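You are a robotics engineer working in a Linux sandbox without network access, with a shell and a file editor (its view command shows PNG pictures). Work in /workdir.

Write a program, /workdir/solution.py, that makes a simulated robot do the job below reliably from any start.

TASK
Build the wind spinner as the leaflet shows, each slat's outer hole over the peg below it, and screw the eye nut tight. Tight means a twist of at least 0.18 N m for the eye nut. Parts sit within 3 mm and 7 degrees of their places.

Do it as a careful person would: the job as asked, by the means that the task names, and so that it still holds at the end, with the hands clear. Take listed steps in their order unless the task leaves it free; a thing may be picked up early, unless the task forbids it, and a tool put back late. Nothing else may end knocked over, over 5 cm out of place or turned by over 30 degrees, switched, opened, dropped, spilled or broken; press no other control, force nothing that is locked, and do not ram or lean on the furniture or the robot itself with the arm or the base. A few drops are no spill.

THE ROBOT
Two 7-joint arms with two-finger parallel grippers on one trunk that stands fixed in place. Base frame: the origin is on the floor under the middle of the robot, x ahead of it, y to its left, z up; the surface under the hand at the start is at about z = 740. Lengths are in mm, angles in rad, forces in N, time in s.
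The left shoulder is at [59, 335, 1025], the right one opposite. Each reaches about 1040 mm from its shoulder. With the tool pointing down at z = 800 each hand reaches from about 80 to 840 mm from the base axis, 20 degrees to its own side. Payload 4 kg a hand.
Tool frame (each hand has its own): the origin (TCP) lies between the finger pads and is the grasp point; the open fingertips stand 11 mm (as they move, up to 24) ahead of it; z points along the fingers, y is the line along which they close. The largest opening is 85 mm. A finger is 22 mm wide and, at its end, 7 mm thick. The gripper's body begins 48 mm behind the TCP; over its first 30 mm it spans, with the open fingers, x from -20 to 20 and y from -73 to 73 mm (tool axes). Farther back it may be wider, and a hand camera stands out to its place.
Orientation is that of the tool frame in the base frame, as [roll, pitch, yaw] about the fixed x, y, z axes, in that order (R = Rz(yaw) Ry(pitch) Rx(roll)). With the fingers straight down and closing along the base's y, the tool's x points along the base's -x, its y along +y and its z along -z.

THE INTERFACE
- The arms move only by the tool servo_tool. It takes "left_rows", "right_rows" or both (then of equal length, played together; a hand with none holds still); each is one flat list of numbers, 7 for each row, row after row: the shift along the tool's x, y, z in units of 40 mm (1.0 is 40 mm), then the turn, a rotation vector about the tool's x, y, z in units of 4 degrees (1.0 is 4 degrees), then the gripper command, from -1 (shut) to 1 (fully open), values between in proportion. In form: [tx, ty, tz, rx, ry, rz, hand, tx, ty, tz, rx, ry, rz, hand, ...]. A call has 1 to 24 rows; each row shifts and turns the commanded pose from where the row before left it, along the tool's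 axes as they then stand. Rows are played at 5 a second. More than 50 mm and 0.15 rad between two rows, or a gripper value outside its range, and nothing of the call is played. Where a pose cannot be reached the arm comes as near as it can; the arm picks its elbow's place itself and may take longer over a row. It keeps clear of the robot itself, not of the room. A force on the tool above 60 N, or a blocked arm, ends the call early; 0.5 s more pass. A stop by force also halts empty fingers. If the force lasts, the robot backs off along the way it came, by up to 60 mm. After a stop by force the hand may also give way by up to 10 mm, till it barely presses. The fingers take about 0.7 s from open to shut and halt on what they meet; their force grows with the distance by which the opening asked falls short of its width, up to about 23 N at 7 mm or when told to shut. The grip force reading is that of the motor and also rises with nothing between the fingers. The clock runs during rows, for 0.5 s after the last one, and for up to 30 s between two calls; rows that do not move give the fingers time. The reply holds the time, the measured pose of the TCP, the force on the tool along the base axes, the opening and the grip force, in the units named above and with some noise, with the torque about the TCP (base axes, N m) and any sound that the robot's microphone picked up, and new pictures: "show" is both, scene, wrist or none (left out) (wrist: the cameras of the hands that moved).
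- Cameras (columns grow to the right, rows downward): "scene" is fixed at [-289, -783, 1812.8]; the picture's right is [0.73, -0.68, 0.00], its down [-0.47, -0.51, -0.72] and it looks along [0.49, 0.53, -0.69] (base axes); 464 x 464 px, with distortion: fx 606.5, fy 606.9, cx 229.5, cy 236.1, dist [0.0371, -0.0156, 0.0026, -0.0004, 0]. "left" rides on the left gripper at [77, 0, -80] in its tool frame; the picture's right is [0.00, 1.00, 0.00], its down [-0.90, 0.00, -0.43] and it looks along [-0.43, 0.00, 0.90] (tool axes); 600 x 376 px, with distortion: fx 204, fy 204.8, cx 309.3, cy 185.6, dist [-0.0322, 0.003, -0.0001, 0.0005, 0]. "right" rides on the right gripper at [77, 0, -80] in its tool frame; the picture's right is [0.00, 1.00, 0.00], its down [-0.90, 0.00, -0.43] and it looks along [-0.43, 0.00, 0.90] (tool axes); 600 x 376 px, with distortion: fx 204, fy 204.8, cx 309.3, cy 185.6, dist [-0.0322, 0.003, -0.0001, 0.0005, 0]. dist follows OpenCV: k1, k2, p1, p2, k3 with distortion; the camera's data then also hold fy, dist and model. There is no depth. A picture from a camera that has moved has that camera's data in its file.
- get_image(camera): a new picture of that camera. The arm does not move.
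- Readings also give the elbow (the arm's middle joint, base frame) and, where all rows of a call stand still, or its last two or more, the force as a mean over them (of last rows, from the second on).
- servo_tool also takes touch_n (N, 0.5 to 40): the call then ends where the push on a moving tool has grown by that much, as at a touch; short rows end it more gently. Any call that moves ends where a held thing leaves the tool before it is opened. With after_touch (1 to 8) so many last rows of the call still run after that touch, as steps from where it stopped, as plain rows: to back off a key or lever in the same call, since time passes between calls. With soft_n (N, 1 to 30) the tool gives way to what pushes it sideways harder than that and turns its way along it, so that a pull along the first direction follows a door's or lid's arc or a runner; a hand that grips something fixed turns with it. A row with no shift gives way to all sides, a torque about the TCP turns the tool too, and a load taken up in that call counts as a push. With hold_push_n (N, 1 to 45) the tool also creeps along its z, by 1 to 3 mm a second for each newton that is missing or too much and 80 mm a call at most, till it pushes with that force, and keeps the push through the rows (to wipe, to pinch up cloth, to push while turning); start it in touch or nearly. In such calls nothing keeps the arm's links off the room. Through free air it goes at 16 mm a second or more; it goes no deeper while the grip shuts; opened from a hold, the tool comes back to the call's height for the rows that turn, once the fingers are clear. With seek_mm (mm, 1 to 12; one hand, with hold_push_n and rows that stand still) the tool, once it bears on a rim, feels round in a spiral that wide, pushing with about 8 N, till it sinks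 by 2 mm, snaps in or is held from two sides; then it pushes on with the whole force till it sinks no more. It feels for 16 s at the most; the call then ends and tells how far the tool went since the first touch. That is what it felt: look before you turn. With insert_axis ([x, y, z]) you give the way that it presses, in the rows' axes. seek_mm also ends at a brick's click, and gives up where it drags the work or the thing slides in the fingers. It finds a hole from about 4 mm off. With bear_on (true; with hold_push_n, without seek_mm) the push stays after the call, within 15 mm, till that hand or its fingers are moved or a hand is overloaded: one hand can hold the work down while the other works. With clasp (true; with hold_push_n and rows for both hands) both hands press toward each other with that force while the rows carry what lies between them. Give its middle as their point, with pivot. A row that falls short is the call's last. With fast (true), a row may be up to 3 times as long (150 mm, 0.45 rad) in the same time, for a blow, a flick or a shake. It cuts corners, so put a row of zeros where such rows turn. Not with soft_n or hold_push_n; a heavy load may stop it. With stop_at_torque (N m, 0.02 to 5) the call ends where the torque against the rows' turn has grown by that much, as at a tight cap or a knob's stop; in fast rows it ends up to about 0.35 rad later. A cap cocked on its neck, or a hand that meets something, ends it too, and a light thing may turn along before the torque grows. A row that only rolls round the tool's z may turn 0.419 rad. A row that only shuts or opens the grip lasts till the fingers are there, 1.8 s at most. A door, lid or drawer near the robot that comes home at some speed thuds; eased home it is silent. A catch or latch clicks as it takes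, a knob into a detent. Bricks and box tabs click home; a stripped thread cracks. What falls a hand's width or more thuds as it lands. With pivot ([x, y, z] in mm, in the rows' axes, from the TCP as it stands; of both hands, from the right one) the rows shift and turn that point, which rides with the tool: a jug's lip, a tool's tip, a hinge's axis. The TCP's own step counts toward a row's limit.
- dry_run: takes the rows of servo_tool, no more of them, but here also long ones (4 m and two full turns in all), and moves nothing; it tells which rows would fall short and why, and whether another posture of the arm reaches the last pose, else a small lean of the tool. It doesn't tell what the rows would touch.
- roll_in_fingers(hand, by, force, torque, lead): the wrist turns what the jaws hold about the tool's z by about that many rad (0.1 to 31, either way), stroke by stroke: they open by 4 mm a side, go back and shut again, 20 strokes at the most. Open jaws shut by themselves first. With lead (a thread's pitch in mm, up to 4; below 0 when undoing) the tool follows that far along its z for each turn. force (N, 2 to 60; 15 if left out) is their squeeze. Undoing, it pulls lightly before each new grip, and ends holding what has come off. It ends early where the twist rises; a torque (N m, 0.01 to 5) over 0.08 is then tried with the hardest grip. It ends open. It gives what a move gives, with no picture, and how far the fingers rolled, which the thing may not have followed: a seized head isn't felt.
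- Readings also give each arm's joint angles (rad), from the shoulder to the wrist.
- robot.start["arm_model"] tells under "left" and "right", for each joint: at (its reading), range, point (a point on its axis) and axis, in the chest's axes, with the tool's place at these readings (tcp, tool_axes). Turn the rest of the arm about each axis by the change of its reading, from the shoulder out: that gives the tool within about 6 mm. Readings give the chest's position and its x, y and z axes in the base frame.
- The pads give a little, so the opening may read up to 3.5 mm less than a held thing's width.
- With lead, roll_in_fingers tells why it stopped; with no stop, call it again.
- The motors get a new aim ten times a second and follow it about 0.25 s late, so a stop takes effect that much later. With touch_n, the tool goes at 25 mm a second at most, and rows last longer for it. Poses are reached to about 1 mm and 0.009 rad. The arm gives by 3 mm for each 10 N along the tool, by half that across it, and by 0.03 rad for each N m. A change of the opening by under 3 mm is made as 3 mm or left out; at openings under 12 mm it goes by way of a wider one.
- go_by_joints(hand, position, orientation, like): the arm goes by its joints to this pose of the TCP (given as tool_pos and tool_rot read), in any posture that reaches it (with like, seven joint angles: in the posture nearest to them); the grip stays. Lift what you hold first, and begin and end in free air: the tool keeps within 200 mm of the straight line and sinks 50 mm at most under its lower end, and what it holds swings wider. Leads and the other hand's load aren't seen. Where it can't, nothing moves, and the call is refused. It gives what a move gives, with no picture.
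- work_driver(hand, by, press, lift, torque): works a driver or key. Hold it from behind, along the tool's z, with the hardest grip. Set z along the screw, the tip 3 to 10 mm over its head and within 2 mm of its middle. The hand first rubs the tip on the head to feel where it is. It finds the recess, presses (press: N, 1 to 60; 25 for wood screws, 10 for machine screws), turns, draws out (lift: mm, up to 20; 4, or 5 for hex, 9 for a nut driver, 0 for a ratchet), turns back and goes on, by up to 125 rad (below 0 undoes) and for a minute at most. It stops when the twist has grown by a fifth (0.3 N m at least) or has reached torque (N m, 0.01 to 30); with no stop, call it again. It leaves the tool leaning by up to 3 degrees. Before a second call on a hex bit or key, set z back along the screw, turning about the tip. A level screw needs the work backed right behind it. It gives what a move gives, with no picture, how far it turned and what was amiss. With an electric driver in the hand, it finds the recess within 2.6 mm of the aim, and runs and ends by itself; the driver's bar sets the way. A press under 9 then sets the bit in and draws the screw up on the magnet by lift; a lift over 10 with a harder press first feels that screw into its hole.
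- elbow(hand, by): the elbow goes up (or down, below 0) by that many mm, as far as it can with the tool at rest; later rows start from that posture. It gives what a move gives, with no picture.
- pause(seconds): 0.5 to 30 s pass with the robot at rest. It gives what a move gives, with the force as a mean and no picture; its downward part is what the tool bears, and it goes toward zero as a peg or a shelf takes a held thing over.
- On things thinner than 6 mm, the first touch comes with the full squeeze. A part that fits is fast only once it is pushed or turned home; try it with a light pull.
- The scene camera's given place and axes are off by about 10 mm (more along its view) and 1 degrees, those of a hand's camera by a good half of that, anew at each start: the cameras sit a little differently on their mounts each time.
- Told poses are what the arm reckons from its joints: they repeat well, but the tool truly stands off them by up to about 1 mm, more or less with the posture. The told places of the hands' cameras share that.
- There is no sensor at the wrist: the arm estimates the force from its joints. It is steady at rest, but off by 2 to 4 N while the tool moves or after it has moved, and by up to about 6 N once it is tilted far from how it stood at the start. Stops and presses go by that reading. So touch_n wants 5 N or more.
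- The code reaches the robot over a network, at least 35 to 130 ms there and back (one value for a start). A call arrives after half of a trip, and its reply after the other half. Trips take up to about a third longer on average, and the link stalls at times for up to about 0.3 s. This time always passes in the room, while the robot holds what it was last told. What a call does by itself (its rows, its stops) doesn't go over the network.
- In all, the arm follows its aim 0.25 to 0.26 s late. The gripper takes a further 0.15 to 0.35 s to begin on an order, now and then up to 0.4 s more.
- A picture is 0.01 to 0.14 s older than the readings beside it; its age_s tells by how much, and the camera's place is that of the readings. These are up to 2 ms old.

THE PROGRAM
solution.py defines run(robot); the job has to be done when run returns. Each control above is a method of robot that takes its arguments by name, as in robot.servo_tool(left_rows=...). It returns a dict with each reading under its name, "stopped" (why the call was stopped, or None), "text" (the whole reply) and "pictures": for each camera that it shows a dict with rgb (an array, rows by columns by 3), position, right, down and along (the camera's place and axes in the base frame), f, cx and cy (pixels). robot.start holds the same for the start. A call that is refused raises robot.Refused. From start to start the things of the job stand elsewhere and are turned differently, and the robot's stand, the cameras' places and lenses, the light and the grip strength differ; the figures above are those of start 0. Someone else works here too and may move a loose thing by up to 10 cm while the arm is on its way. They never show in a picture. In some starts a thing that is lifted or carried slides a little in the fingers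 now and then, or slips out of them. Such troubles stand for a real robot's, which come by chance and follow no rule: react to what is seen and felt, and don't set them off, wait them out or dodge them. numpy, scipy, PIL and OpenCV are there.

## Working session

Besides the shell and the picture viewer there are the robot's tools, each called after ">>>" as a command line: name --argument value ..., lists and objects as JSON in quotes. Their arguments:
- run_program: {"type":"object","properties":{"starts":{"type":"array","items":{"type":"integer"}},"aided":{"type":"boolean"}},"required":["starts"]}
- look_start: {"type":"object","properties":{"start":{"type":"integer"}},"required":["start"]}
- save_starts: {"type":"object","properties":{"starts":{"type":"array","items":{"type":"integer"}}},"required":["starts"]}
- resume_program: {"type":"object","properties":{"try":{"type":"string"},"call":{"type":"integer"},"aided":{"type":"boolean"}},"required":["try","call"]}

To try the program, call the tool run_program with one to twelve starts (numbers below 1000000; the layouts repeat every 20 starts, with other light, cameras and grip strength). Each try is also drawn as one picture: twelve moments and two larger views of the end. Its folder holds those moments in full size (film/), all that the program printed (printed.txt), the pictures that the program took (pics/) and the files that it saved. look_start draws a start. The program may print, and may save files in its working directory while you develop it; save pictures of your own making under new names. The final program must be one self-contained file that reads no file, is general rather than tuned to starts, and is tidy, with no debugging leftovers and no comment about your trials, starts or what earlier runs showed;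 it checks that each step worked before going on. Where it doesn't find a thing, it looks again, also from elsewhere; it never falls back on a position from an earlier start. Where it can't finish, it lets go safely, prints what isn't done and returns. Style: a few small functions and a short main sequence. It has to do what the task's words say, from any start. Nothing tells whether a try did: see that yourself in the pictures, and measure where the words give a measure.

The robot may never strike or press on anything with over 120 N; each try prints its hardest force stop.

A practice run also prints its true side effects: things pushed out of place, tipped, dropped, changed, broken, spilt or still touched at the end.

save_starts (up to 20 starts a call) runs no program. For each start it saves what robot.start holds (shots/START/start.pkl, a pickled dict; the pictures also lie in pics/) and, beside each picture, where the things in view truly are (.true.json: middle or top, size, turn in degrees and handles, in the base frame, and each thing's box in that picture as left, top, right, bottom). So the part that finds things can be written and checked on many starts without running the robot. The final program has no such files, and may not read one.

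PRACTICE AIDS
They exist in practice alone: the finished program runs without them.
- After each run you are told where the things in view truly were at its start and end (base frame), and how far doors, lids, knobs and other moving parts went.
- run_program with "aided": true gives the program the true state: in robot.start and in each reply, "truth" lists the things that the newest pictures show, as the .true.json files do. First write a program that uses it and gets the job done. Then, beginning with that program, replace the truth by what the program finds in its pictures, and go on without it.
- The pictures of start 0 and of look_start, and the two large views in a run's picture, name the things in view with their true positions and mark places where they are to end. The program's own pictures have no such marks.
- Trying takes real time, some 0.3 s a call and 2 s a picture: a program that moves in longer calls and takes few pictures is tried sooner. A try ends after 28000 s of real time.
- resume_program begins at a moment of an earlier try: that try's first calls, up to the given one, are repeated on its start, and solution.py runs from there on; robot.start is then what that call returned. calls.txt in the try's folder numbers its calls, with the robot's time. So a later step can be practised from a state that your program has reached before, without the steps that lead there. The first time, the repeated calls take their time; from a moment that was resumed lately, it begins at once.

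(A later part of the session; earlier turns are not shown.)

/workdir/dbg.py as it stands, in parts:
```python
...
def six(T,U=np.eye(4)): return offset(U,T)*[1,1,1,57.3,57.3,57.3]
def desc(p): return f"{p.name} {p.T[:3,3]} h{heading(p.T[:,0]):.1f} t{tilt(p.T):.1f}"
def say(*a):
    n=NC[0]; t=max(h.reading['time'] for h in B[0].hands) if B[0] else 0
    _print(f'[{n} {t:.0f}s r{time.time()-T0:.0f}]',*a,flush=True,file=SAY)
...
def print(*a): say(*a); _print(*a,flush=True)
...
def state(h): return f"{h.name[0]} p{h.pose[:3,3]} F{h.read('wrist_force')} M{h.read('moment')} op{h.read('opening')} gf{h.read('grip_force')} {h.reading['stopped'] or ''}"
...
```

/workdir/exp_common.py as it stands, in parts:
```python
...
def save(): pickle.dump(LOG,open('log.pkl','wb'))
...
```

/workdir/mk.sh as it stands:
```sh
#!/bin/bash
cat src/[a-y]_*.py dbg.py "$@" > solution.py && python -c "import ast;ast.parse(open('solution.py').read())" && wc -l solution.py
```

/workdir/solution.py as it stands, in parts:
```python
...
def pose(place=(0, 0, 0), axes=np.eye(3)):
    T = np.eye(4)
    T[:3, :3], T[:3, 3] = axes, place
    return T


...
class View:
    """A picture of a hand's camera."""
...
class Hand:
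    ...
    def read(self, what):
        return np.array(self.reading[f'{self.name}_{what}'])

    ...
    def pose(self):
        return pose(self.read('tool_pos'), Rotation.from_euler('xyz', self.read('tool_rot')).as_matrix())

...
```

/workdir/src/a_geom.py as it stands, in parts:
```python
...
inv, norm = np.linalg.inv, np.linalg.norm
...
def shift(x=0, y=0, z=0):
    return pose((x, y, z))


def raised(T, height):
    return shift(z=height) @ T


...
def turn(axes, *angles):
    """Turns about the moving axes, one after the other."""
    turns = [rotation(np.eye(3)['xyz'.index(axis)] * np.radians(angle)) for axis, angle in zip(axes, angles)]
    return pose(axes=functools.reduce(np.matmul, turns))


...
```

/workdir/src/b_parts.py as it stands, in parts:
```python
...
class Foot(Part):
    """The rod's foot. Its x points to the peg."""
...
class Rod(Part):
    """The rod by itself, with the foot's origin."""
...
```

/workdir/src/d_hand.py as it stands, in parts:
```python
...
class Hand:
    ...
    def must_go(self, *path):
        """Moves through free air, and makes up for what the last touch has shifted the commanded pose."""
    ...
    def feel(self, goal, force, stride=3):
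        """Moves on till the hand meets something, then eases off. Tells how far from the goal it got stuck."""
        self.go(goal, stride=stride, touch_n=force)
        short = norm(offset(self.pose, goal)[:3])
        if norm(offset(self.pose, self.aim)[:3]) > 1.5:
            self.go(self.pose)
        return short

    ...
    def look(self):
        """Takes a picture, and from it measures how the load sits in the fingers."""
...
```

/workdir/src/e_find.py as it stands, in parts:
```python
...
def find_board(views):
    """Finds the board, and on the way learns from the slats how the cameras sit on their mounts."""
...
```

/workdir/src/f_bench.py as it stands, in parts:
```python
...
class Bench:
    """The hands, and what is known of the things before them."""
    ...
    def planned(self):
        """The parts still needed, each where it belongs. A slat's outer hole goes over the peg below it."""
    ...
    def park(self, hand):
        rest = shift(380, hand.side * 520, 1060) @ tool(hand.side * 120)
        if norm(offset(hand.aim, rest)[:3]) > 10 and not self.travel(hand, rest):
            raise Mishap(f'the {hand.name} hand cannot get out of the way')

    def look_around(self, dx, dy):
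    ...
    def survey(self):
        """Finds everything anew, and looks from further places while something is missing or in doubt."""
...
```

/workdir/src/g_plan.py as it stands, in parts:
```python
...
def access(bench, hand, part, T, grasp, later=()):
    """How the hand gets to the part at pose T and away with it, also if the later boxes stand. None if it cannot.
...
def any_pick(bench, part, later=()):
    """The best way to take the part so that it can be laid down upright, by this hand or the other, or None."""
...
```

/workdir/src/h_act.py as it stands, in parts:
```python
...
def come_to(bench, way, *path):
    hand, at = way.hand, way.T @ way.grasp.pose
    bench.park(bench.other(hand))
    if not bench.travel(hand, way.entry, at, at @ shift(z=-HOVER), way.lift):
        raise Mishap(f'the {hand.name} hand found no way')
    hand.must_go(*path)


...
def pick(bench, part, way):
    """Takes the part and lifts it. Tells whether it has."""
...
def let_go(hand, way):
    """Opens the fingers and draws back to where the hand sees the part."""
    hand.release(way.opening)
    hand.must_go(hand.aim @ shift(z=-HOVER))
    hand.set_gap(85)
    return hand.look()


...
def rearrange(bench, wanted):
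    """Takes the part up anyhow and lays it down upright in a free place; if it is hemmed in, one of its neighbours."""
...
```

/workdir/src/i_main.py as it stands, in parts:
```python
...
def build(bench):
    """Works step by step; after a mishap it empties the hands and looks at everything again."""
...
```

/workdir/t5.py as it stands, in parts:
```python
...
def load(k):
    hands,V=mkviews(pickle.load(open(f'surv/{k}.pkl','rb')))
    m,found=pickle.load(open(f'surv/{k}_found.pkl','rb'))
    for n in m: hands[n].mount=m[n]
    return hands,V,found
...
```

```bash
cd /workdir && grep -n "mount" src/[ce]_*.py; cat > x_410.py <<'E'
def _run(robot):
    robot.start={**pickle.load(open('/workdir/shots/410/start.pkl','rb')),**robot.start}
    b=Bench(robot)
    b.foot=Foot('foot',shift(436-39,70-38,755)@turn('z',28)); b.rod=Rod('rod',b.foot.T)
    for i in range(9): b.stack.append(b.planned()[0])
    try:
        build(b); print('built')
    except Halt as e: print('halt',e)
    for h in b.hands: b.park(h)
E
./mk.sh x_410.py; cat shots/410/pics/*scene*.true.json | head -c 1500
```

```text
src/c_vision.py:32:        return self.told @ self.hand.mount
src/c_vision.py:136:    """Moves the parts (and the cameras on their mounts) till the edges in the views agree with them.
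src/c_vision.py:158:                                 + [offset(np.eye(4), hand.mount) for hand in hands])
src/c_vision.py:163:            hand.mount = moved(hand.mount, change)
src/e_find.py:173:    """Finds the board, and on the way learns from the slats how the cameras sit on their mounts."""
1743 solution.py
{"time_s": 0.0, "things": [{"name": "spinner rod", "centre": [397.0, 34.0, 845.0], "size": [80.0, 80.0, 179.0], "yaw": 28.0, "tilt": 0, "foot_top_z": [755.0, 934.0], "box": [156, 169, 207, 290]}, {"name": "blue slat", "centre": [613.0, 463.0, 750.0], "size": [80.0, 28.0, 21.0], "yaw": -85.0, "tilt": 0, "foot_top_z": [740.0, 761.0], "box": [188, 188, 214, 202]}, {"name": "green slat", "centre": [301.0, -283.0, 765.0], "size": [105.0, 28.0, 21.0], "yaw": 73.0, "tilt": 0, "foot_top_z": [755.0, 776.0], "box": [189, 372, 229, 448]}, {"name": "yellow slat", "centre": [376.0, 320.0, 765.0], "size": [130.0, 28.0, 21.0], "yaw": -90.0, "tilt": 0, "foot_top_z": [755.0, 776.0], "box": [103, 209, 136, 237]}, {"name": "orange slat", "centre": [496.0, -200.0, 765.0], "size": [155.0, 28.0, 21.0], "yaw": -90.0, "tilt": 0, "foot_top_z": [755.0, 776.0], "box": [278, 298, 363, 366]}, {"name": "red slat", "centre": [469.0, 474.0, 765.0], "size": [180.0, 28.0, 21.0], "yaw": 153.0, "tilt": 15, "foot_top_z": [740.0, 790.0], "box": [100, 188, 178, 203]}, {"name": "red slat", "centre": [376.0, -190.0, 765.0], "size": [180.0, 28.0, 21.0], "yaw": -90.0, "tilt": 0, "foot_top_z": [755.0, 776.0], "box": [194, 309, 279, 394]}, {"name": "orange slat", "centre": [316.0, 340.0, 765.0], "size": [155.0, 28.0, 21.0], "yaw": -90.0, "tilt": 0, "foot_top_z": [755.0, 776.0], "box": [71, 208, 103, 240]}, {"name": "yellow slat", "centre": [556.0, -180.0, 765.0], "size": [130.0, 28.0, 21.0], "yaw": 90.0, "tilt":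 0, "foo
```

>>> resume_program --try "049_start410" --call 447

```text
start 410: the program ran to its end; ended at 1265 s after 30 calls; force stops 0; side effects: none; picture: runs/051_start410/film.png
truly, at the start (base frame, mm): spinner rod middle [397.0, 34.0, 845.0], turned 28.0 degrees; blue slat middle [613.0, 463.0, 750.0], turned -85.0 degrees; green slat middle [301.0, -283.0, 765.0], turned 73.0 degrees; yellow slat middle [376.0, 320.0, 765.0], turned -90.0 degrees; orange slat middle [496.0, -200.0, 765.0], turned -90.0 degrees; red slat middle [469.0, 474.0, 765.0], turned 153.0 degrees; red slat middle [376.0, -190.0, 765.0], turned -90.0 degrees; orange slat middle [316.0, 340.0, 765.0], turned -90.0 degrees; yellow slat middle [556.0, -180.0, 765.0], turned 90.0 degrees; green slat middle [551.0, 350.0, 765.0], turned -120.0 degrees; blue slat middle [442.0, -210.0, 765.0], turned 104.0 degrees; pine bead middle [556.0, 270.0, 764.0], turned -90.0 degrees; eye nut middle [509.0, -22.0, 764.0], turned 122.0 degrees; grey work board middle [436.0, 70.0, 747.0], turned -90.0 degrees; wind spinner leaflet middle [698.0, 70.0, 873.0], turned -90.0 degrees
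truly, at the end (base frame, mm): spinner rod middle [397.0, 33.0, 845.0], turned 28.0 degrees; blue slat middle [592.0, 406.0, 765.0], turned -86.0 degrees; green slat middle [397.0, 32.0, 800.0], turned -133.0 degrees; yellow slat middle [397.0, 32.0, 878.0], turned -12.0 degrees; orange slat middle [397.0, 32.0, 826.0], turned -93.0 degrees; red slat middle [396.0, 32.0, 852.0], turned -52.0 degrees; red slat middle [396.0, 32.0, 839.0], turned 108.0 degrees; orange slat middle [397.0, 32.0, 865.0], turned 148.0 degrees; yellow slat middle [397.0, 32.0, 813.0], turned 68.0 degrees; green slat middle [397.0, 32.0, 891.0], turned -172.0 degrees; blue slat middle [397.0, 32.0, 787.0], turned 27.0 degrees; pine bead middle [556.0, 270.0, 764.0], turned -90.0 degrees; eye nut middle [474.0, 228.0, 777.0], turned -135.0 degrees; grey work board middle [436.0, 70.0, 747.0], turned -90.0 degrees; wind spinner leaflet middle [698.0, 70.0, 873.0], turned -90.0 degrees
Traceback (most recent call last):
  File "solution.py", line 1732, in run
    try: _run(Counted(robot))
         ~~~~^^^^^^^^^^^^^^^^
  File "solution.py", line 1741, in _run
    build(b); print('built')
    ~~~~~^^^
  File "solution.py", line 1621, in build
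    bench.survey()
    ~~~~~~~~~~~~^^
  File "solution.py", line 1679, in g
    r=f(*a,**k)
  File "solution.py", line 1091, in survey
    found = self.find_all(views)
  File "solution.py", line 1101, in find_all
    seen = self.foot and self.inspect(views)
                         ~~~~~~~~~~~~^^^^^^^
  File "solution.py", line 1679, in g
    r=f(*a,**k)
  File "solution.py", line 1136, in inspect
    seat, part = self.planned()[0].T, self.see_on_rod(views, poses)
                                      ~~~~~~~~~~~~~~~^^^^^^^^^^^^^^
  File "solution.py", line 1679, in g
    r=f(*a,**k)
  File "solution.py", line 1126, in see_on_rod
    seat, covers = self.planned()[0], self.covers()
                                      ~~~~~~~~~~~^^
  File "solution.py", line 1039, in covers
    return [*self.board.boxes(), self.backdrop()[0], *boxes_of(self.spinner())]
             ^^^^^^^^^^^^^^^^
AttributeError: 'NoneType' object has no attribute 'boxes'
Traceback (most recent call last):
  File "solution.py", line 1732, in run
    try: _run(Counted(robot))
         ~~~~^^^^^^^^^^^^^^^^
  File "solution.py", line 1741, in _run
    build(b); print('built')
    ~~~~~^^^
  File "solution.py", line 1621, in build
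    bench.survey()
    ~~~~~~~~~~~~^^
  File "solution.py", line 1679, in g
    r=f(*a,**k)
  File "solution.py", line 1091, in survey
    found = self.find_all(views)
  File "solution.py", line 1101, in find_all
    seen = self.foot and self.inspect(views)
                         ~~~~~~~~~~~~^^^^^^^
  File "solution.py", line 1679, in g
    r=f(*a,**k)
  File "solution.py", line 1136, in inspect
    seat, part = self.planned()[0].T, self.see_on_rod(views, poses)
                                      ~~~~~~~~~~~~~~~^^^^^^^^^^^^^^
  File "solution.py", line 1679, in g
    r=f(*a,**k)
  File "solution.py", line 1126, in see_on_rod
    seat, covers = self.planned()[0], self.covers()
                                      ~~~~~~~~~~~^^
  File "solution.py", line 1039, in covers
    return [*self.board.boxes(), self.backdrop()[0], *boxes_of(self.spinner())]
             ^^^^^^^^^^^^^^^^
AttributeError: 'NoneType' object has no attribute 'boxes'
```

```bash
cd /workdir && wc -l runs/049_start410/calls.txt; sed -n 470,560p runs/049_start410/calls.txt | cut -c1-100 | tr '\n' ';'; ls runs/049_start410/pics | grep png | sed -n 80,140p | tr '\n' ' '; cat runs/051_start410/trace.txt | head -5
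```

```text
1022 runs/049_start410/calls.txt
470 1245.9 s go_by_joints;471 1246.7 s servo_tool;472 1252.4 s go_by_joints;473 1253.2 s servo_tool;474 1256.5 s go_by_joints;475 1257.2 s servo_tool;476 1261.7 s go_by_joints;477 1262.5 s servo_tool;478 1280.6 s go_by_joints;479 1293.0 s go_by_joints;480 1293.8 s servo_tool;481 1294.7 s servo_tool;482 1296.6 s go_by_joints;483 1297.4 s servo_tool;484 1312.2 s go_by_joints;485 1313.1 s servo_tool;486 1315.9 s go_by_joints;487 1316.7 s servo_tool;488 1321.2 s go_by_joints;489 1322.0 s servo_tool;490 1326.1 s go_by_joints;491 1327.0 s servo_tool;492 1331.5 s go_by_joints;493 1332.3 s servo_tool;494 1343.5 s go_by_joints;495 1356.0 s go_by_joints;496 1356.8 s servo_tool;497 1357.6 s servo_tool;498 1359.6 s go_by_joints;499 1360.4 s servo_tool;500 1375.2 s go_by_joints;501 1376.0 s servo_tool;502 1378.9 s go_by_joints;503 1379.7 s servo_tool;504 1384.1 s go_by_joints;505 1384.9 s servo_tool;506 1389.1 s go_by_joints;507 1389.9 s servo_tool;508 1394.5 s go_by_joints;509 1395.3 s servo_tool;510 1418.6 s servo_tool;511 1419.7 s servo_tool;512 1430.9 s go_by_joints;513 1435.0 s go_by_joints;514 1435.8 s servo_tool;515 1437.7 s go_by_joints;516 1438.5 s servo_tool;517 1443.2 s go_by_joints;518 1444.0 s servo_tool;519 1446.8 s go_by_joints;520 1447.6 s servo_tool;521 1453.4 s go_by_joints;522 1454.2 s servo_tool;523 1457.5 s go_by_joints;524 1458.3 s servo_tool;525 1462.7 s go_by_joints;526 1463.5 s servo_tool;527 1475.3 s go_by_joints;528 1479.4 s go_by_joints;529 1480.2 s servo_tool;530 1482.1 s go_by_joints;531 1482.9 s servo_tool;532 1487.6 s go_by_joints;533 1488.4 s servo_tool;534 1491.2 s go_by_joints;535 1492.1 s servo_tool;536 1497.9 s go_by_joints;537 1498.7 s servo_tool;538 1501.9 s go_by_joints;539 1502.7 s servo_tool;540 1507.2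 s go_by_joints;541 1508.0 s servo_tool;542 1536.1 s go_by_joints;543 1548.5 s go_by_joints;544 1549.4 s servo_tool;545 1550.2 s servo_tool;546 1552.1 s go_by_joints;547 1553.0 s servo_tool;548 1567.8 s go_by_joints;549 1568.6 s servo_tool;550 1571.5 s go_by_joints;551 1572.3 s servo_tool;552 1576.7 s go_by_joints;553 1577.6 s servo_tool;554 1581.7 s go_by_joints;555 1582.5 s servo_tool;556 1587.1 s go_by_joints;557 1588.0 s servo_tool;558 1599.2 s go_by_joints;559 1611.6 s go_by_joints;560 1612.4 s servo_tool;186_right.png 191_left.png 193_left.png 195_left.png 197_left.png 199_left.png 202_left.png 204_left.png 207_right.png 209_right.png 212_right.png 214_right.png 216_right.png 218_right.png 220_right.png 225_left.png 227_left.png 230_left.png 232_left.png 234_left.png 236_left.png 238_left.png 243_right.png 245_right.png 247_right.png 249_right.png 251_right.png 253_right.png 256_right.png 261_right.png 272_right.png 274_right.png 283_right.png 288_right.png 296_right.png 298_right.png 307_right.png 312_right.png 324_right.png 326_right.png 335_right.png 341_left.png 351_left.png 353_left.png 362_left.png 368_right.png 378_right.png 381_right.png 391_left.png 403_left.png 407_left.png 418_left.png 420_left.png 429_left.png 433_left.png 444_left.png 446_left.png 455_left.png 459_left.png 467_left.png 469_left.png 1 1183.0 go_by r n0  p[ 379.8 -520.1 1060.2] r[180.   -0.1  60. ] F[1.8 1.9 0.1] M[-0.21  0.19 -0.06] op39.6 gf0.0 q[-0.54  0.16 -0.    1.64  0.    1.34  1.59] 
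2 1190.5 go_by l n0  p[329.8 250.2 999.6] r[ 179.9  -24.8 -179.9] F[1.1 0.5 1.8] M[-0.13 -0.13 -0.03] op0.0 gf18.0 q[-0.59  0.63 -1.26  1.71  0.32  1.58  2.37] 
3 1192.3 servo l n1  p[329.9 250.1 999.6] r[ 179.9  -24.8 -179.9] F[1.  0.5 1.9] M[-0.13 -0.15 -0.03] op85.2 gf0.2 q[-0.59  0.63 -1.26  1.71  0.32  1.58  2.37] 
4 1194.2 go_by l n0  p[ 400.6  200.3 1060.3] r[-159.9   -4.9 -170.2] F[ 0.1 -0.3 -0.2] M[-0.03  0.08 -0.1 ] op85.2 gf0.1 q[-0.97  0.53 -1.56  1.73  0.22  1.23  2.36] 
5 1195.0 servo l n1  p[ 400.4  200.4 1059.9] r[-159.9   -5.  -170.2] F[ 0.  -0.2  0. ] M[-0.04  0.06 -0.1 ] op85.2 gf0.1 q[-0.97  0.53 -1.56  1.73  0.22  1.23  2.36] 
```

View /workdir/runs/051_start410/film.png

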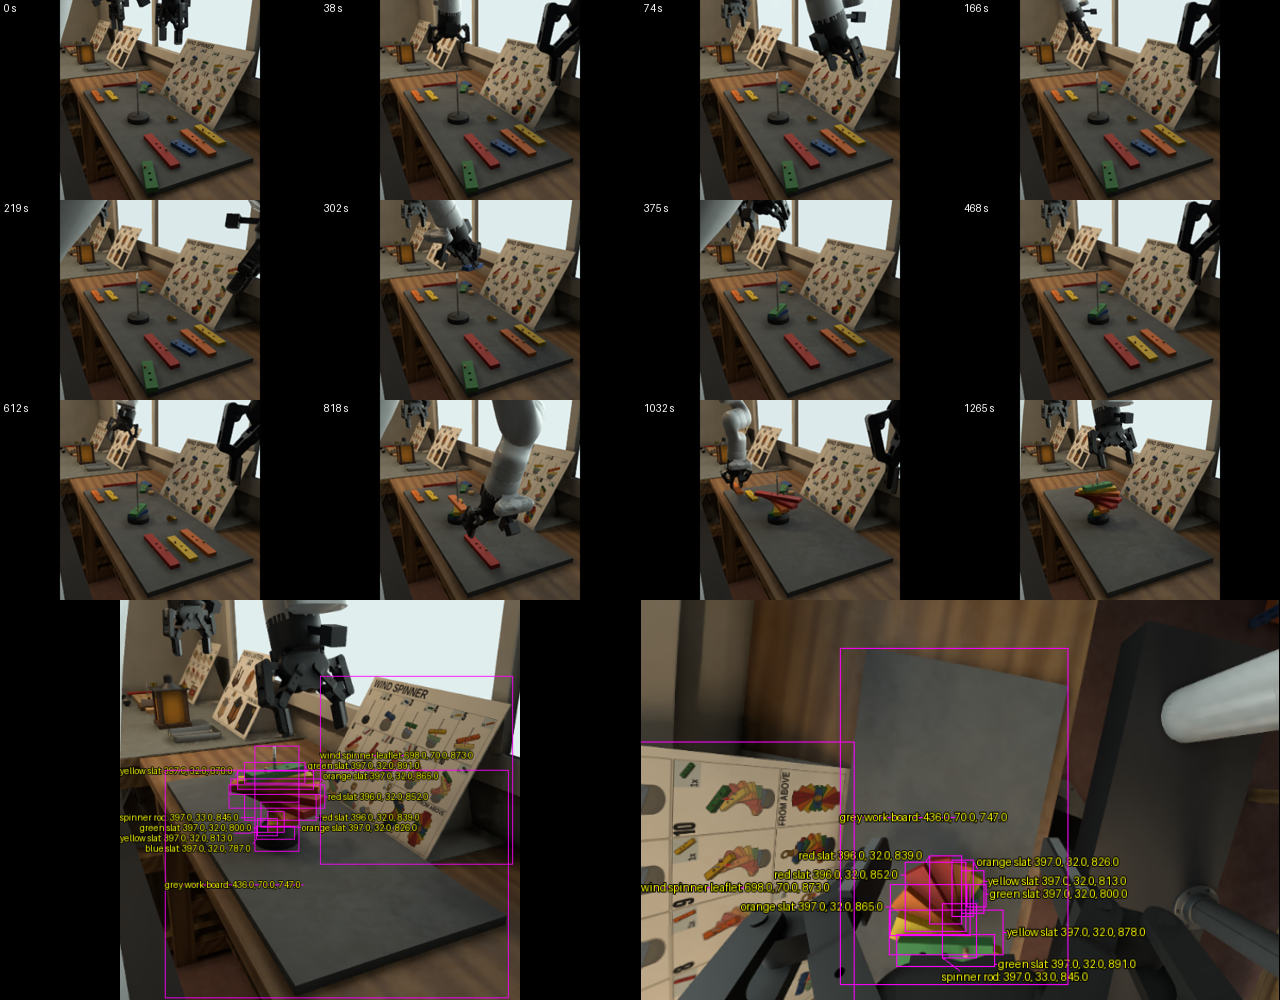

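```bash
cd /workdir && ls runs | tail -4; ls runs/051_start410 runs/051_start410/pics | head -60; ls runs/049_start410/pics | grep png | sort -n | sed -n 140,175p | tr '\n' ' '; ls runs/049_start410/pics | wc -l
```

```text
049_start413
049_start414
049_start415
051_start410
runs/051_start410:
calls.txt
film
film.png
log.pkl
pics
printed.txt
say.txt
solution.py
start.pkl
trace.txt

runs/051_start410/pics:
495_left.json
495_left.png
497_left.json
497_left.png
499_left.json
499_left.png
501_left.json
501_left.png
503_left.json
503_left.png
505_left.json
505_left.png
508_left.json
508_left.png
511_right.json
511_right.png
513_right.json
513_right.png
515_right.json
515_right.png
517_right.json
517_right.png
519_right.json
519_right.png
521_right.json
521_right.png
523_right.json
523_right.png
574_left.png 576_left.png 579_right.png 581_right.png 583_right.png 585_right.png 587_right.png 589_right.png 592_right.png 596_left.png 598_left.png 600_left.png 602_left.png 604_left.png 606_left.png 609_left.png 612_right.png 614_right.png 616_right.png 618_right.png 620_right.png 622_right.png 624_right.png 630_left.png 632_left.png 634_left.png 636_left.png 638_left.png 640_left.png 642_left.png 645_right.png 647_right.png 649_right.png 651_right.png 653_right.png 655_right.png 716
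```

```bash
cd /workdir && ls runs/049_start410/pics | grep png | sort -n | sed -n 128,142p | tr '\n' ' '; python -c "
from PIL import Image
import glob
a=[Image.open(f'runs/051_start410/pics/{k}_left.png') for k in (495,499,501,503)]
import os,re
fs=sorted(glob.glob('runs/049_start410/pics/*_left.png'),key=lambda f:int(os.path.basename(f).split('_')[0]))
print([os.path.basename(f) for f in fs if 440<int(os.path.basename(f).split('_')[0])<530])
W=Image.new('RGB',(1200,752))
for i,im in enumerate(a): W.paste(im,(600*(i%2),376*(i//2)))
W.save('my/v051.png')"
```

```text
546_right.png 548_right.png 550_right.png 552_right.png 554_right.png 556_right.png 558_right.png 564_left.png 566_left.png 568_left.png 570_left.png 572_left.png 574_left.png 576_left.png 579_right.png ['444_left.png', '446_left.png', '455_left.png', '459_left.png', '467_left.png', '469_left.png', '479_left.png', '483_left.png', '490_left.png', '496_left.png', '498_left.png', '500_left.png', '502_left.png', '504_left.png', '506_left.png', '509_left.png', '529_left.png']
```

View /workdir/my/v051.png

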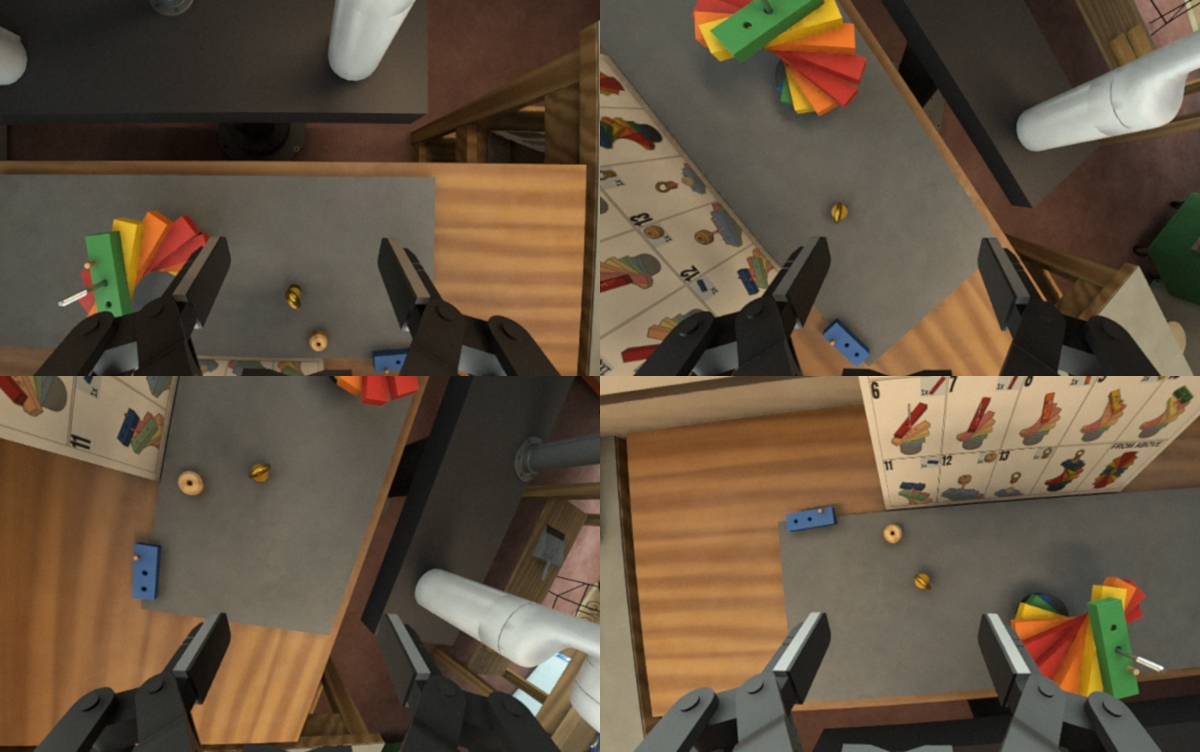

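```bash
cd /workdir && cat > x_410.py <<'E'
def _run(robot):
    robot.start={**pickle.load(open('/workdir/shots/410/start.pkl','rb')),**robot.start}
    b=Bench(robot)
    b.board=find_board(b.look_around(0,0))
    b.foot=Foot('foot',shift(397,32,b.board.T[2,3])@turn('z',28)); b.rod=Rod('rod',b.foot.T)
    for i in range(9): b.stack.append(b.planned()[0])
    b.survey()
    p=next(q for q in b.loose if q.name=='blue'); say(desc(p), desc(b.board))
    goal=shift(728,412,b.board.T[2,3]-15)@turn('z',-59)
    keep=p.T; p.T=goal; wt=any_pick(b,p); p.T=keep
    say('target way',wt and (wt.hand.name,wt.grasp.width,wt.opening,six(wt.grasp.pose),wt.rating))
    w=access(b,wt.hand,p,p.T,wt.grasp)
    if not w:
        rearrange(b,p); w=access(b,wt.hand,p,p.T,wt.grasp)
    assert pick(b,p,w)
    h=w.hand; h.look()
    come_to(b,wt,wt.lift)
    say('down',h.feel(raised(goal@inv(h.grip),-3),7),state(h))
    let_go(h,wt); h.must_go(wt.entry)
    say('==== placed')
    try:
        build(b); print('built')
    except Halt as e: print('halt',e)
    for h in b.hands: b.park(h)
E
./mk.sh x_410.py
```

```text
1758 solution.py
```

>>> resume_program --try "049_start410" --call 447

```text
start 410: the program ran to its end; ended at 1265 s after 30 calls; force stops 0; side effects: none; picture: runs/052_start410/film.png
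truly, at the start (base frame, mm): spinner rod middle [397.0, 34.0, 845.0], turned 28.0 degrees; blue slat middle [613.0, 463.0, 750.0], turned -85.0 degrees; green slat middle [301.0, -283.0, 765.0], turned 73.0 degrees; yellow slat middle [376.0, 320.0, 765.0], turned -90.0 degrees; orange slat middle [496.0, -200.0, 765.0], turned -90.0 degrees; red slat middle [469.0, 474.0, 765.0], turned 153.0 degrees; red slat middle [376.0, -190.0, 765.0], turned -90.0 degrees; orange slat middle [316.0, 340.0, 765.0], turned -90.0 degrees; yellow slat middle [556.0, -180.0, 765.0], turned 90.0 degrees; green slat middle [551.0, 350.0, 765.0], turned -120.0 degrees; blue slat middle [442.0, -210.0, 765.0], turned 104.0 degrees; pine bead middle [556.0, 270.0, 764.0], turned -90.0 degrees; eye nut middle [509.0, -22.0, 764.0], turned 122.0 degrees; grey work board middle [436.0, 70.0, 747.0], turned -90.0 degrees; wind spinner leaflet middle [698.0, 70.0, 873.0], turned -90.0 degrees
truly, at the end (base frame, mm): spinner rod middle [397.0, 33.0, 845.0], turned 28.0 degrees; blue slat middle [592.0, 406.0, 765.0], turned -86.0 degrees; green slat middle [397.0, 32.0, 800.0], turned -133.0 degrees; yellow slat middle [397.0, 32.0, 878.0], turned -12.0 degrees; orange slat middle [397.0, 32.0, 826.0], turned -93.0 degrees; red slat middle [396.0, 32.0, 852.0], turned -52.0 degrees; red slat middle [396.0, 32.0, 839.0], turned 108.0 degrees; orange slat middle [397.0, 32.0, 865.0], turned 148.0 degrees; yellow slat middle [397.0, 32.0, 813.0], turned 68.0 degrees; green slat middle [397.0, 32.0, 891.0], turned -172.0 degrees; blue slat middle [397.0, 32.0, 787.0], turned 27.0 degrees; pine bead middle [556.0, 270.0, 764.0], turned -90.0 degrees; eye nut middle [474.0, 228.0,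 777.0], turned -135.0 degrees; grey work board middle [436.0, 70.0, 747.0], turned -90.0 degrees; wind spinner leaflet middle [698.0, 70.0, 873.0], turned -90.0 degrees
Traceback (most recent call last):
  File "solution.py", line 1732, in run
    try: _run(Counted(robot))
         ~~~~^^^^^^^^^^^^^^^^
  File "solution.py", line 1739, in _run
    b.foot=Foot('foot',shift(397,32,b.board.T[2,3])@turn('z',28)); b.rod=Rod('rod',b.foot.T)
                                    ^^^^^^^^^
AttributeError: 'NoneType' object has no attribute 'T'
Traceback (most recent call last):
  File "solution.py", line 1732, in run
    try: _run(Counted(robot))
         ~~~~^^^^^^^^^^^^^^^^
  File "solution.py", line 1739, in _run
    b.foot=Foot('foot',shift(397,32,b.board.T[2,3])@turn('z',28)); b.rod=Rod('rod',b.foot.T)
                                    ^^^^^^^^^
AttributeError: 'NoneType' object has no attribute 'T'
```

```bash
cd /workdir && sed -n 165,215p src/e_find.py; sed -n 1,60p src/c_vision.py; sed -n 130,170p src/c_vision.py; ls runs/049_start410/pics | sort -n | head -32 | tr '\n' ' '; cat runs/049_start410/pics/003_left.json 2>/dev/null | head -30
```

```text
        around = edge_arc([0, 0, FOOT_HIGH + PEG_HIGH - 2], ARM, 120)[:, :3]
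        seen = np.maximum(votes('peg', apply(foot.T, around), views) - 0.2, 0)
        foot.T = foot.T @ turn('z', heading(seen @ around))
        fit([foot], views, FINE, FLAT)
        return foot if seen.any() else None


def find_board(views):
    """Finds the board, and on the way learns from the slats how the cameras sit on their mounts."""
    top = TopView(views, TABLE_Z + BOARD_SIZE[2] + 9)
    slats = []
    for name in ORDER[:-1]:
        top.allowed = ~top.within(boxes_of(slats), 5)
        slats += slat_guesses(name, top, 1)
    fit(slats, views, WIDE, calibrate=True)
    slats = [slat for slat in slats if agreement(slat, views) > 0.6]
    if len(slats) < 5:
        return None
    for slat in slats:
        orient(slat, best_views(slat.T[:3, 3], views))
    fit(slats, views, FINE[2:], calibrate=True)
    top = TopView(views, np.median([slat.T[2, 3] for slat in slats]))
    for T in top.patches('board', *BOARD_SIZE[:2], np.arange(-105, -74, 1.5), 0.1):
        board = Board('board', T)
        fit([board], views, NEAR, FLAT, covers=grown(boxes_of(slats), 4))
        return board


def lay_flat(part, views, heights, covers):
    """Sets the model flat on one of the surfaces if the views agree with that as well."""
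    for z in heights:
        if tilt(part.T) < 12 and abs(part.T[2, 3] - z) < 4:
            flat = part.at(raised(level(part.T), z - part.T[2, 3]))
            fit([flat], views, FINE, FLAT, covers=covers)
            if agreement(flat, views, covers) > agreement(part, views, covers) - 0.15:
                part.T = flat.T


# ---------------------------------------------------------------- pictures and model fitting

class View:
    """A picture of a hand's camera."""

    def __init__(self, picture, hand):
        self.hand, self.tool = hand, hand.pose
        self.cover = [(self.tool @ T, half + 1) for T, half in [*finger_boxes(float(hand.read('opening'))), PALM]]
        axes = Rotation.from_matrix(np.c_[picture['right'], picture['down'], picture['along']])
        self.told = pose(picture['position'], axes.as_matrix())
        self.lens = np.array([[picture['f'], 0, picture['cx']], [0, picture['fy'], picture['cy']], [0, 0, 1]])
        self.dist = np.array(picture['dist'], float)
        self.rgb = picture['rgb'].astype(np.float32)
        self.grey = hand.grey = np.float32(self.board_colour())
        self.rgb /= self.grey
        self.masks = {}     # kept as bytes

    def board_colour(self):
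        """How the grey board comes out in this picture."""
        points = self.hand.ground[self.shows(self.hand.ground)]
        colours = self.sample(self.rgb, points).clip(1) if len(points) else np.zeros((0, 3))
        grey = self.hand.grey
        for within in (0.35, 0.15, 0.08):
            near = np.ptp(np.log(colours / grey), axis=1) < within
            grey = np.median(colours[near], 0) if near.sum() > 40 else grey
        return grey

    @property
    def camera(self):
        return self.told @ self.hand.mount

    @property
    def eye(self):
        return self.camera[:3, 3]

    def mask(self, name, leeway=0):
        """How much each pixel looks like the named part, 0 to 1. The leeway widens the limits by that share."""
        if (name, leeway) not in self.masks:
            hue, within, least, most, darkest, brightest = COLOURS[name]
            r, g, b = cv2.split(cv2.GaussianBlur(self.rgb, (0, 0), 0.6))
            if 15 < hue < 60:       # an overexposed warm colour has lost some of its red, or of its green as well
                burnt_red, burnt_green = (np.clip((c * grey - 205) / 50, 0, 1) for c, grey in zip((r, g), self.grey))
                lost = np.maximum(BRIGHTEST_RED - r, 0) * burnt_red * (1 - 0.6 * burnt_green)
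                r = np.clip(b + (g - b) * 60 / hue, r, r + lost)
                least = least * (1 - 0.35 * burnt_green ** 2)
            h, s, v = cv2.split(cv2.cvtColor(cv2.merge([r, g, b]), cv2.COLOR_RGB2HSV))
            margins = [(within * (1 + leeway) - abs(wrap(h - hue))) / 5, (v - darkest) / 0.1, (brightest - v) / 0.3,
                       (s - least * (1 - leeway)) / 0.16, (most * (1 + leeway) - s) / 0.16]
            mask = np.prod([np.clip(margin + 0.5, 0, 1) for margin in margins], 0)
            mask = np.maximum(mask, self.mask('glint')) if name == 'nut' else mask
            self.masks[name, leeway] = np.uint8(255 * mask + 0.5)
        return self.masks[name, leeway] * np.float32(1 / 255)

    def pixels(self, points):
        local = apply(inv(self.camera), points)
        flat = np.clip(local[..., :2] / np.maximum(local[..., 2:], 1), -2, 2)
        x, y = flat[..., 0], flat[..., 1]
        (k1, k2, p1, p2, k3), r = self.dist, x * x + y * y
FINE = (3, 2.5, 2, 1.5, 1.5)
NEAR = (6, 4, 4, *FINE)
WIDE = (12, 9, *NEAR)


def fit(parts, views, reaches, slack=FREE, axes=np.eye(3), covers=(), calibrate=False):
    """Moves the parts (and the cameras on their mounts) till the edges in the views agree with them.

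    slack says how far (mm, degrees) a part may stray from its present pose along and about the axes.
    """
    hands = list({view.hand.name: view.hand for view in views}.values()) if calibrate else []
    things, frame = len(parts) + len(hands), np.kron(np.eye(2), axes)
    stiff = [frame @ np.diag((np.array(s) * np.repeat([1, np.pi / 180], 3)) ** -2.0) @ frame.T
             for s in [slack] * len(parts) + [(6, 6, 6, 0.8, 0.8, 0.8)] * len(hands)]
    prior = np.einsum('ab,aij->aibj', np.eye(things), stiff).reshape(6 * things, -1)
    homes = [part.T for part in parts]
    for reach in reaches:
        slopes, misses = [np.zeros((0, 6 * things))], [np.zeros(0)]
        for (k, part), view in itertools.product(enumerate(parts), views):
            points, slope, miss = measure(part, view, reach, covers)
            rows = np.zeros((len(points), things, 6))
            rows[:, k] = np.c_[slope, np.cross(points - part.T[:3, 3], slope)]
            if calibrate:
                own = np.kron(np.eye(2), view.told[:3, :3])
                rows[:, len(parts) + hands.index(view.hand)] = -np.c_[slope, np.cross(points - view.eye, slope)] @ own
            slopes.append(rows[np.isfinite(miss)].reshape(-1, 6 * things))
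            misses.append(miss[np.isfinite(miss)])
        strayed = np.concatenate([offset(home, part.T) for home, part in zip(homes, parts)]
                                 + [offset(np.eye(4), hand.mount) for hand in hands])
        step = robust_step(np.vstack(slopes), np.concatenate(misses), prior, strayed, reach).reshape(-1, 6)
        for part, change in zip(parts, step):
            part.T = moved(part.T, change)
        for hand, change in zip(hands, step[len(parts):]):
            hand.mount = moved(hand.mount, change)


def robust_step(slopes, misses, prior, strayed, reach):
    """A least squares step that pays little heed to stray edges."""
    step = np.zeros(len(prior))
    for spread in reach * np.array([0.8, 0.5, 0.3, 0.25]):
        weighted = slopes.T / (1 + ((misses - slopes @ step) / spread) ** 2) / (0.5 * reach) ** 2
000_left.json 000_left.png 000_right.json 000_right.png 000_scene.json 000_scene.png 004_left.json 004_left.png 006_left.json 006_left.png 009_left.json 009_left.png 011_left.json 011_left.png 014_left.json 014_left.png 016_left.json 016_left.png 019_left.json 019_left.png 023_right.json 023_right.png 026_right.json 026_right.png 029_right.json 029_right.png 031_right.json 031_right.png 034_right.json 034_right.png 036_right.json 036_right.png 
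```

```bash
cd /workdir && cat runs/049_start410/pics/004_left.json | tr -d '\n ' ; echo; cat runs/049_start410/pics/000_left.json | tr -d '\n '; echo; cat > x_410a.py <<'E'
import json,glob,os
from PIL import Image
def old_views(b,path,last):
    views=[]
    for f in sorted(glob.glob(path+'/pics/0*_*.json')):
        k,name=os.path.basename(f)[:-5].split('_')
        if not 0<int(k)<=last or name=='scene': continue
        d=json.load(open(f)); d['rgb']=np.array(Image.open(f[:-4]+'png').convert('RGB'))
        h=b.hands[name=='right']; s=b.start0['pictures'][name]
        cam=lambda p:pose(p['position'],Rotation.from_matrix(np.c_[p['right'],p['down'],p['along']]).as_matrix())
        keep=h.reading; h.reading=b.start0; T=cam(d)@inv(cam(s))@h.pose
        h.reading={**keep,name+'_tool_pos':T[:3,3],name+'_tool_rot':Rotation.from_matrix(T[:3,:3]).as_euler('xyz'),name+'_opening':85}
        views.append(View(d,h)); h.reading=keep
    return views
E
python - <<'E'
s=open('/workdir/x_410.py').read()
s=s.replace("b.board=find_board(b.look_around(0,0))","b.start0=pickle.load(open('/workdir/shots/410/start.pkl','rb')); b.board=find_board(old_views(b,'/workdir/runs/049_start410',39))")
open('/workdir/x_410.py','w').write(s)
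E
./mk.sh x_410a.py x_410.py
mkdir -p /tmp/w && cp solution.py /tmp/w/sol.py && cd /tmp/w && python - <<'E'
from sol import *
class R:
    start=pickle.load(open('/workdir/shots/410/start.pkl','rb')); Refused=Exception
b=Bench(R); b.start0=R.start
v=old_views(b,'/workdir/runs/049_start410',39); _=find_board(v)
import builtins; builtins.print(len(v),desc(_),[six(h.mount) for h in b.hands])
E
```

```text
{"position":[294.1,250.5,1104.8],"right":[-0.0003,1.0,-0.0004],"down":[1.0,0.0003,0.0053],"along":[0.0053,-0.0005,-1.0],"f":204.0,"cx":309.3,"cy":185.6,"fy":204.8,"dist":[-0.0322,0.003,-0.0001,0.0005,0],"model":"radial","age_s":0.037}
{"position":[349.7,336.0,1139.6],"right":[0.0025,1.0,-0.0017],"down":[0.9024,-0.0015,0.431],"along":[0.431,-0.0026,-0.9023],"f":204.0,"cx":309.3,"cy":185.6,"fy":204.8,"dist":[-0.0322,0.003,-0.0001,0.0005,0],"model":"radial","age_s":0.04}
1772 solution.py
14 board [435.3   69.49 754.19] h-90.0 t0.0 [array([ 4.49, -5.15,  0.98, -0.04, -0.31, -0.5 ]), array([ 1.97,  0.  , -6.12, -0.71,  0.45, -0.39])]
```

>>> resume_program --try "049_start410" --call 447

```text
start 410: the program ran to its end; ended at 3741 s after 965 calls; force stops 0; side effects: none; picture: runs/053_start410/film.png
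truly, at the start (base frame, mm): spinner rod middle [397.0, 34.0, 845.0], turned 28.0 degrees; blue slat middle [613.0, 463.0, 750.0], turned -85.0 degrees; green slat middle [301.0, -283.0, 765.0], turned 73.0 degrees; yellow slat middle [376.0, 320.0, 765.0], turned -90.0 degrees; orange slat middle [496.0, -200.0, 765.0], turned -90.0 degrees; red slat middle [469.0, 474.0, 765.0], turned 153.0 degrees; red slat middle [376.0, -190.0, 765.0], turned -90.0 degrees; orange slat middle [316.0, 340.0, 765.0], turned -90.0 degrees; yellow slat middle [556.0, -180.0, 765.0], turned 90.0 degrees; green slat middle [551.0, 350.0, 765.0], turned -120.0 degrees; blue slat middle [442.0, -210.0, 765.0], turned 104.0 degrees; pine bead middle [556.0, 270.0, 764.0], turned -90.0 degrees; eye nut middle [509.0, -22.0, 764.0], turned 122.0 degrees; grey work board middle [436.0, 70.0, 747.0], turned -90.0 degrees; wind spinner leaflet middle [698.0, 70.0, 873.0], turned -90.0 degrees
truly, at the end (base frame, mm): spinner rod middle [388.0, 29.0, 845.0], turned 17.0 degrees; blue slat middle [388.0, 29.0, 909.0], turned -160.0 degrees; green slat middle [388.0, 29.0, 800.0], turned -143.0 degrees; yellow slat middle [388.0, 29.0, 878.0], turned -21.0 degrees; orange slat middle [388.0, 29.0, 826.0], turned -103.0 degrees; red slat middle [388.0, 29.0, 852.0], turned -63.0 degrees; red slat middle [388.0, 30.0, 839.0], turned 97.0 degrees; orange slat middle [388.0, 29.0, 865.0], turned 138.0 degrees; yellow slat middle [388.0, 29.0, 813.0], turned 57.0 degrees; green slat middle [387.0, 29.0, 891.0], turned 179.0 degrees; blue slat middle [388.0, 29.0, 787.0], turned 17.0 degrees; pine bead middle [395.0, 230.0, 764.0], turned 113.0 degrees; eye nut middle [474.0, 228.0, 777.0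], turned -135.0 degrees
Trying again: the part does not sink to its place.
Trying again: the part does not sink to its place.
Trying again: the part does not sink to its place.
Trying again: the part has slipped out of the fingers.
Trying again: the spinner is not where it was.
Trying again: the part has moved too far in the fingers.
Trying again: the part does not sink to its place.
Trying again: the spinner is not where it was.
Trying again: the part does not sink to its place.
Trying again: the part does not sink to its place.
Trying again: the part does not sink to its place.
Trying again: the part does not sink to its place.
halt too much went wrong
```

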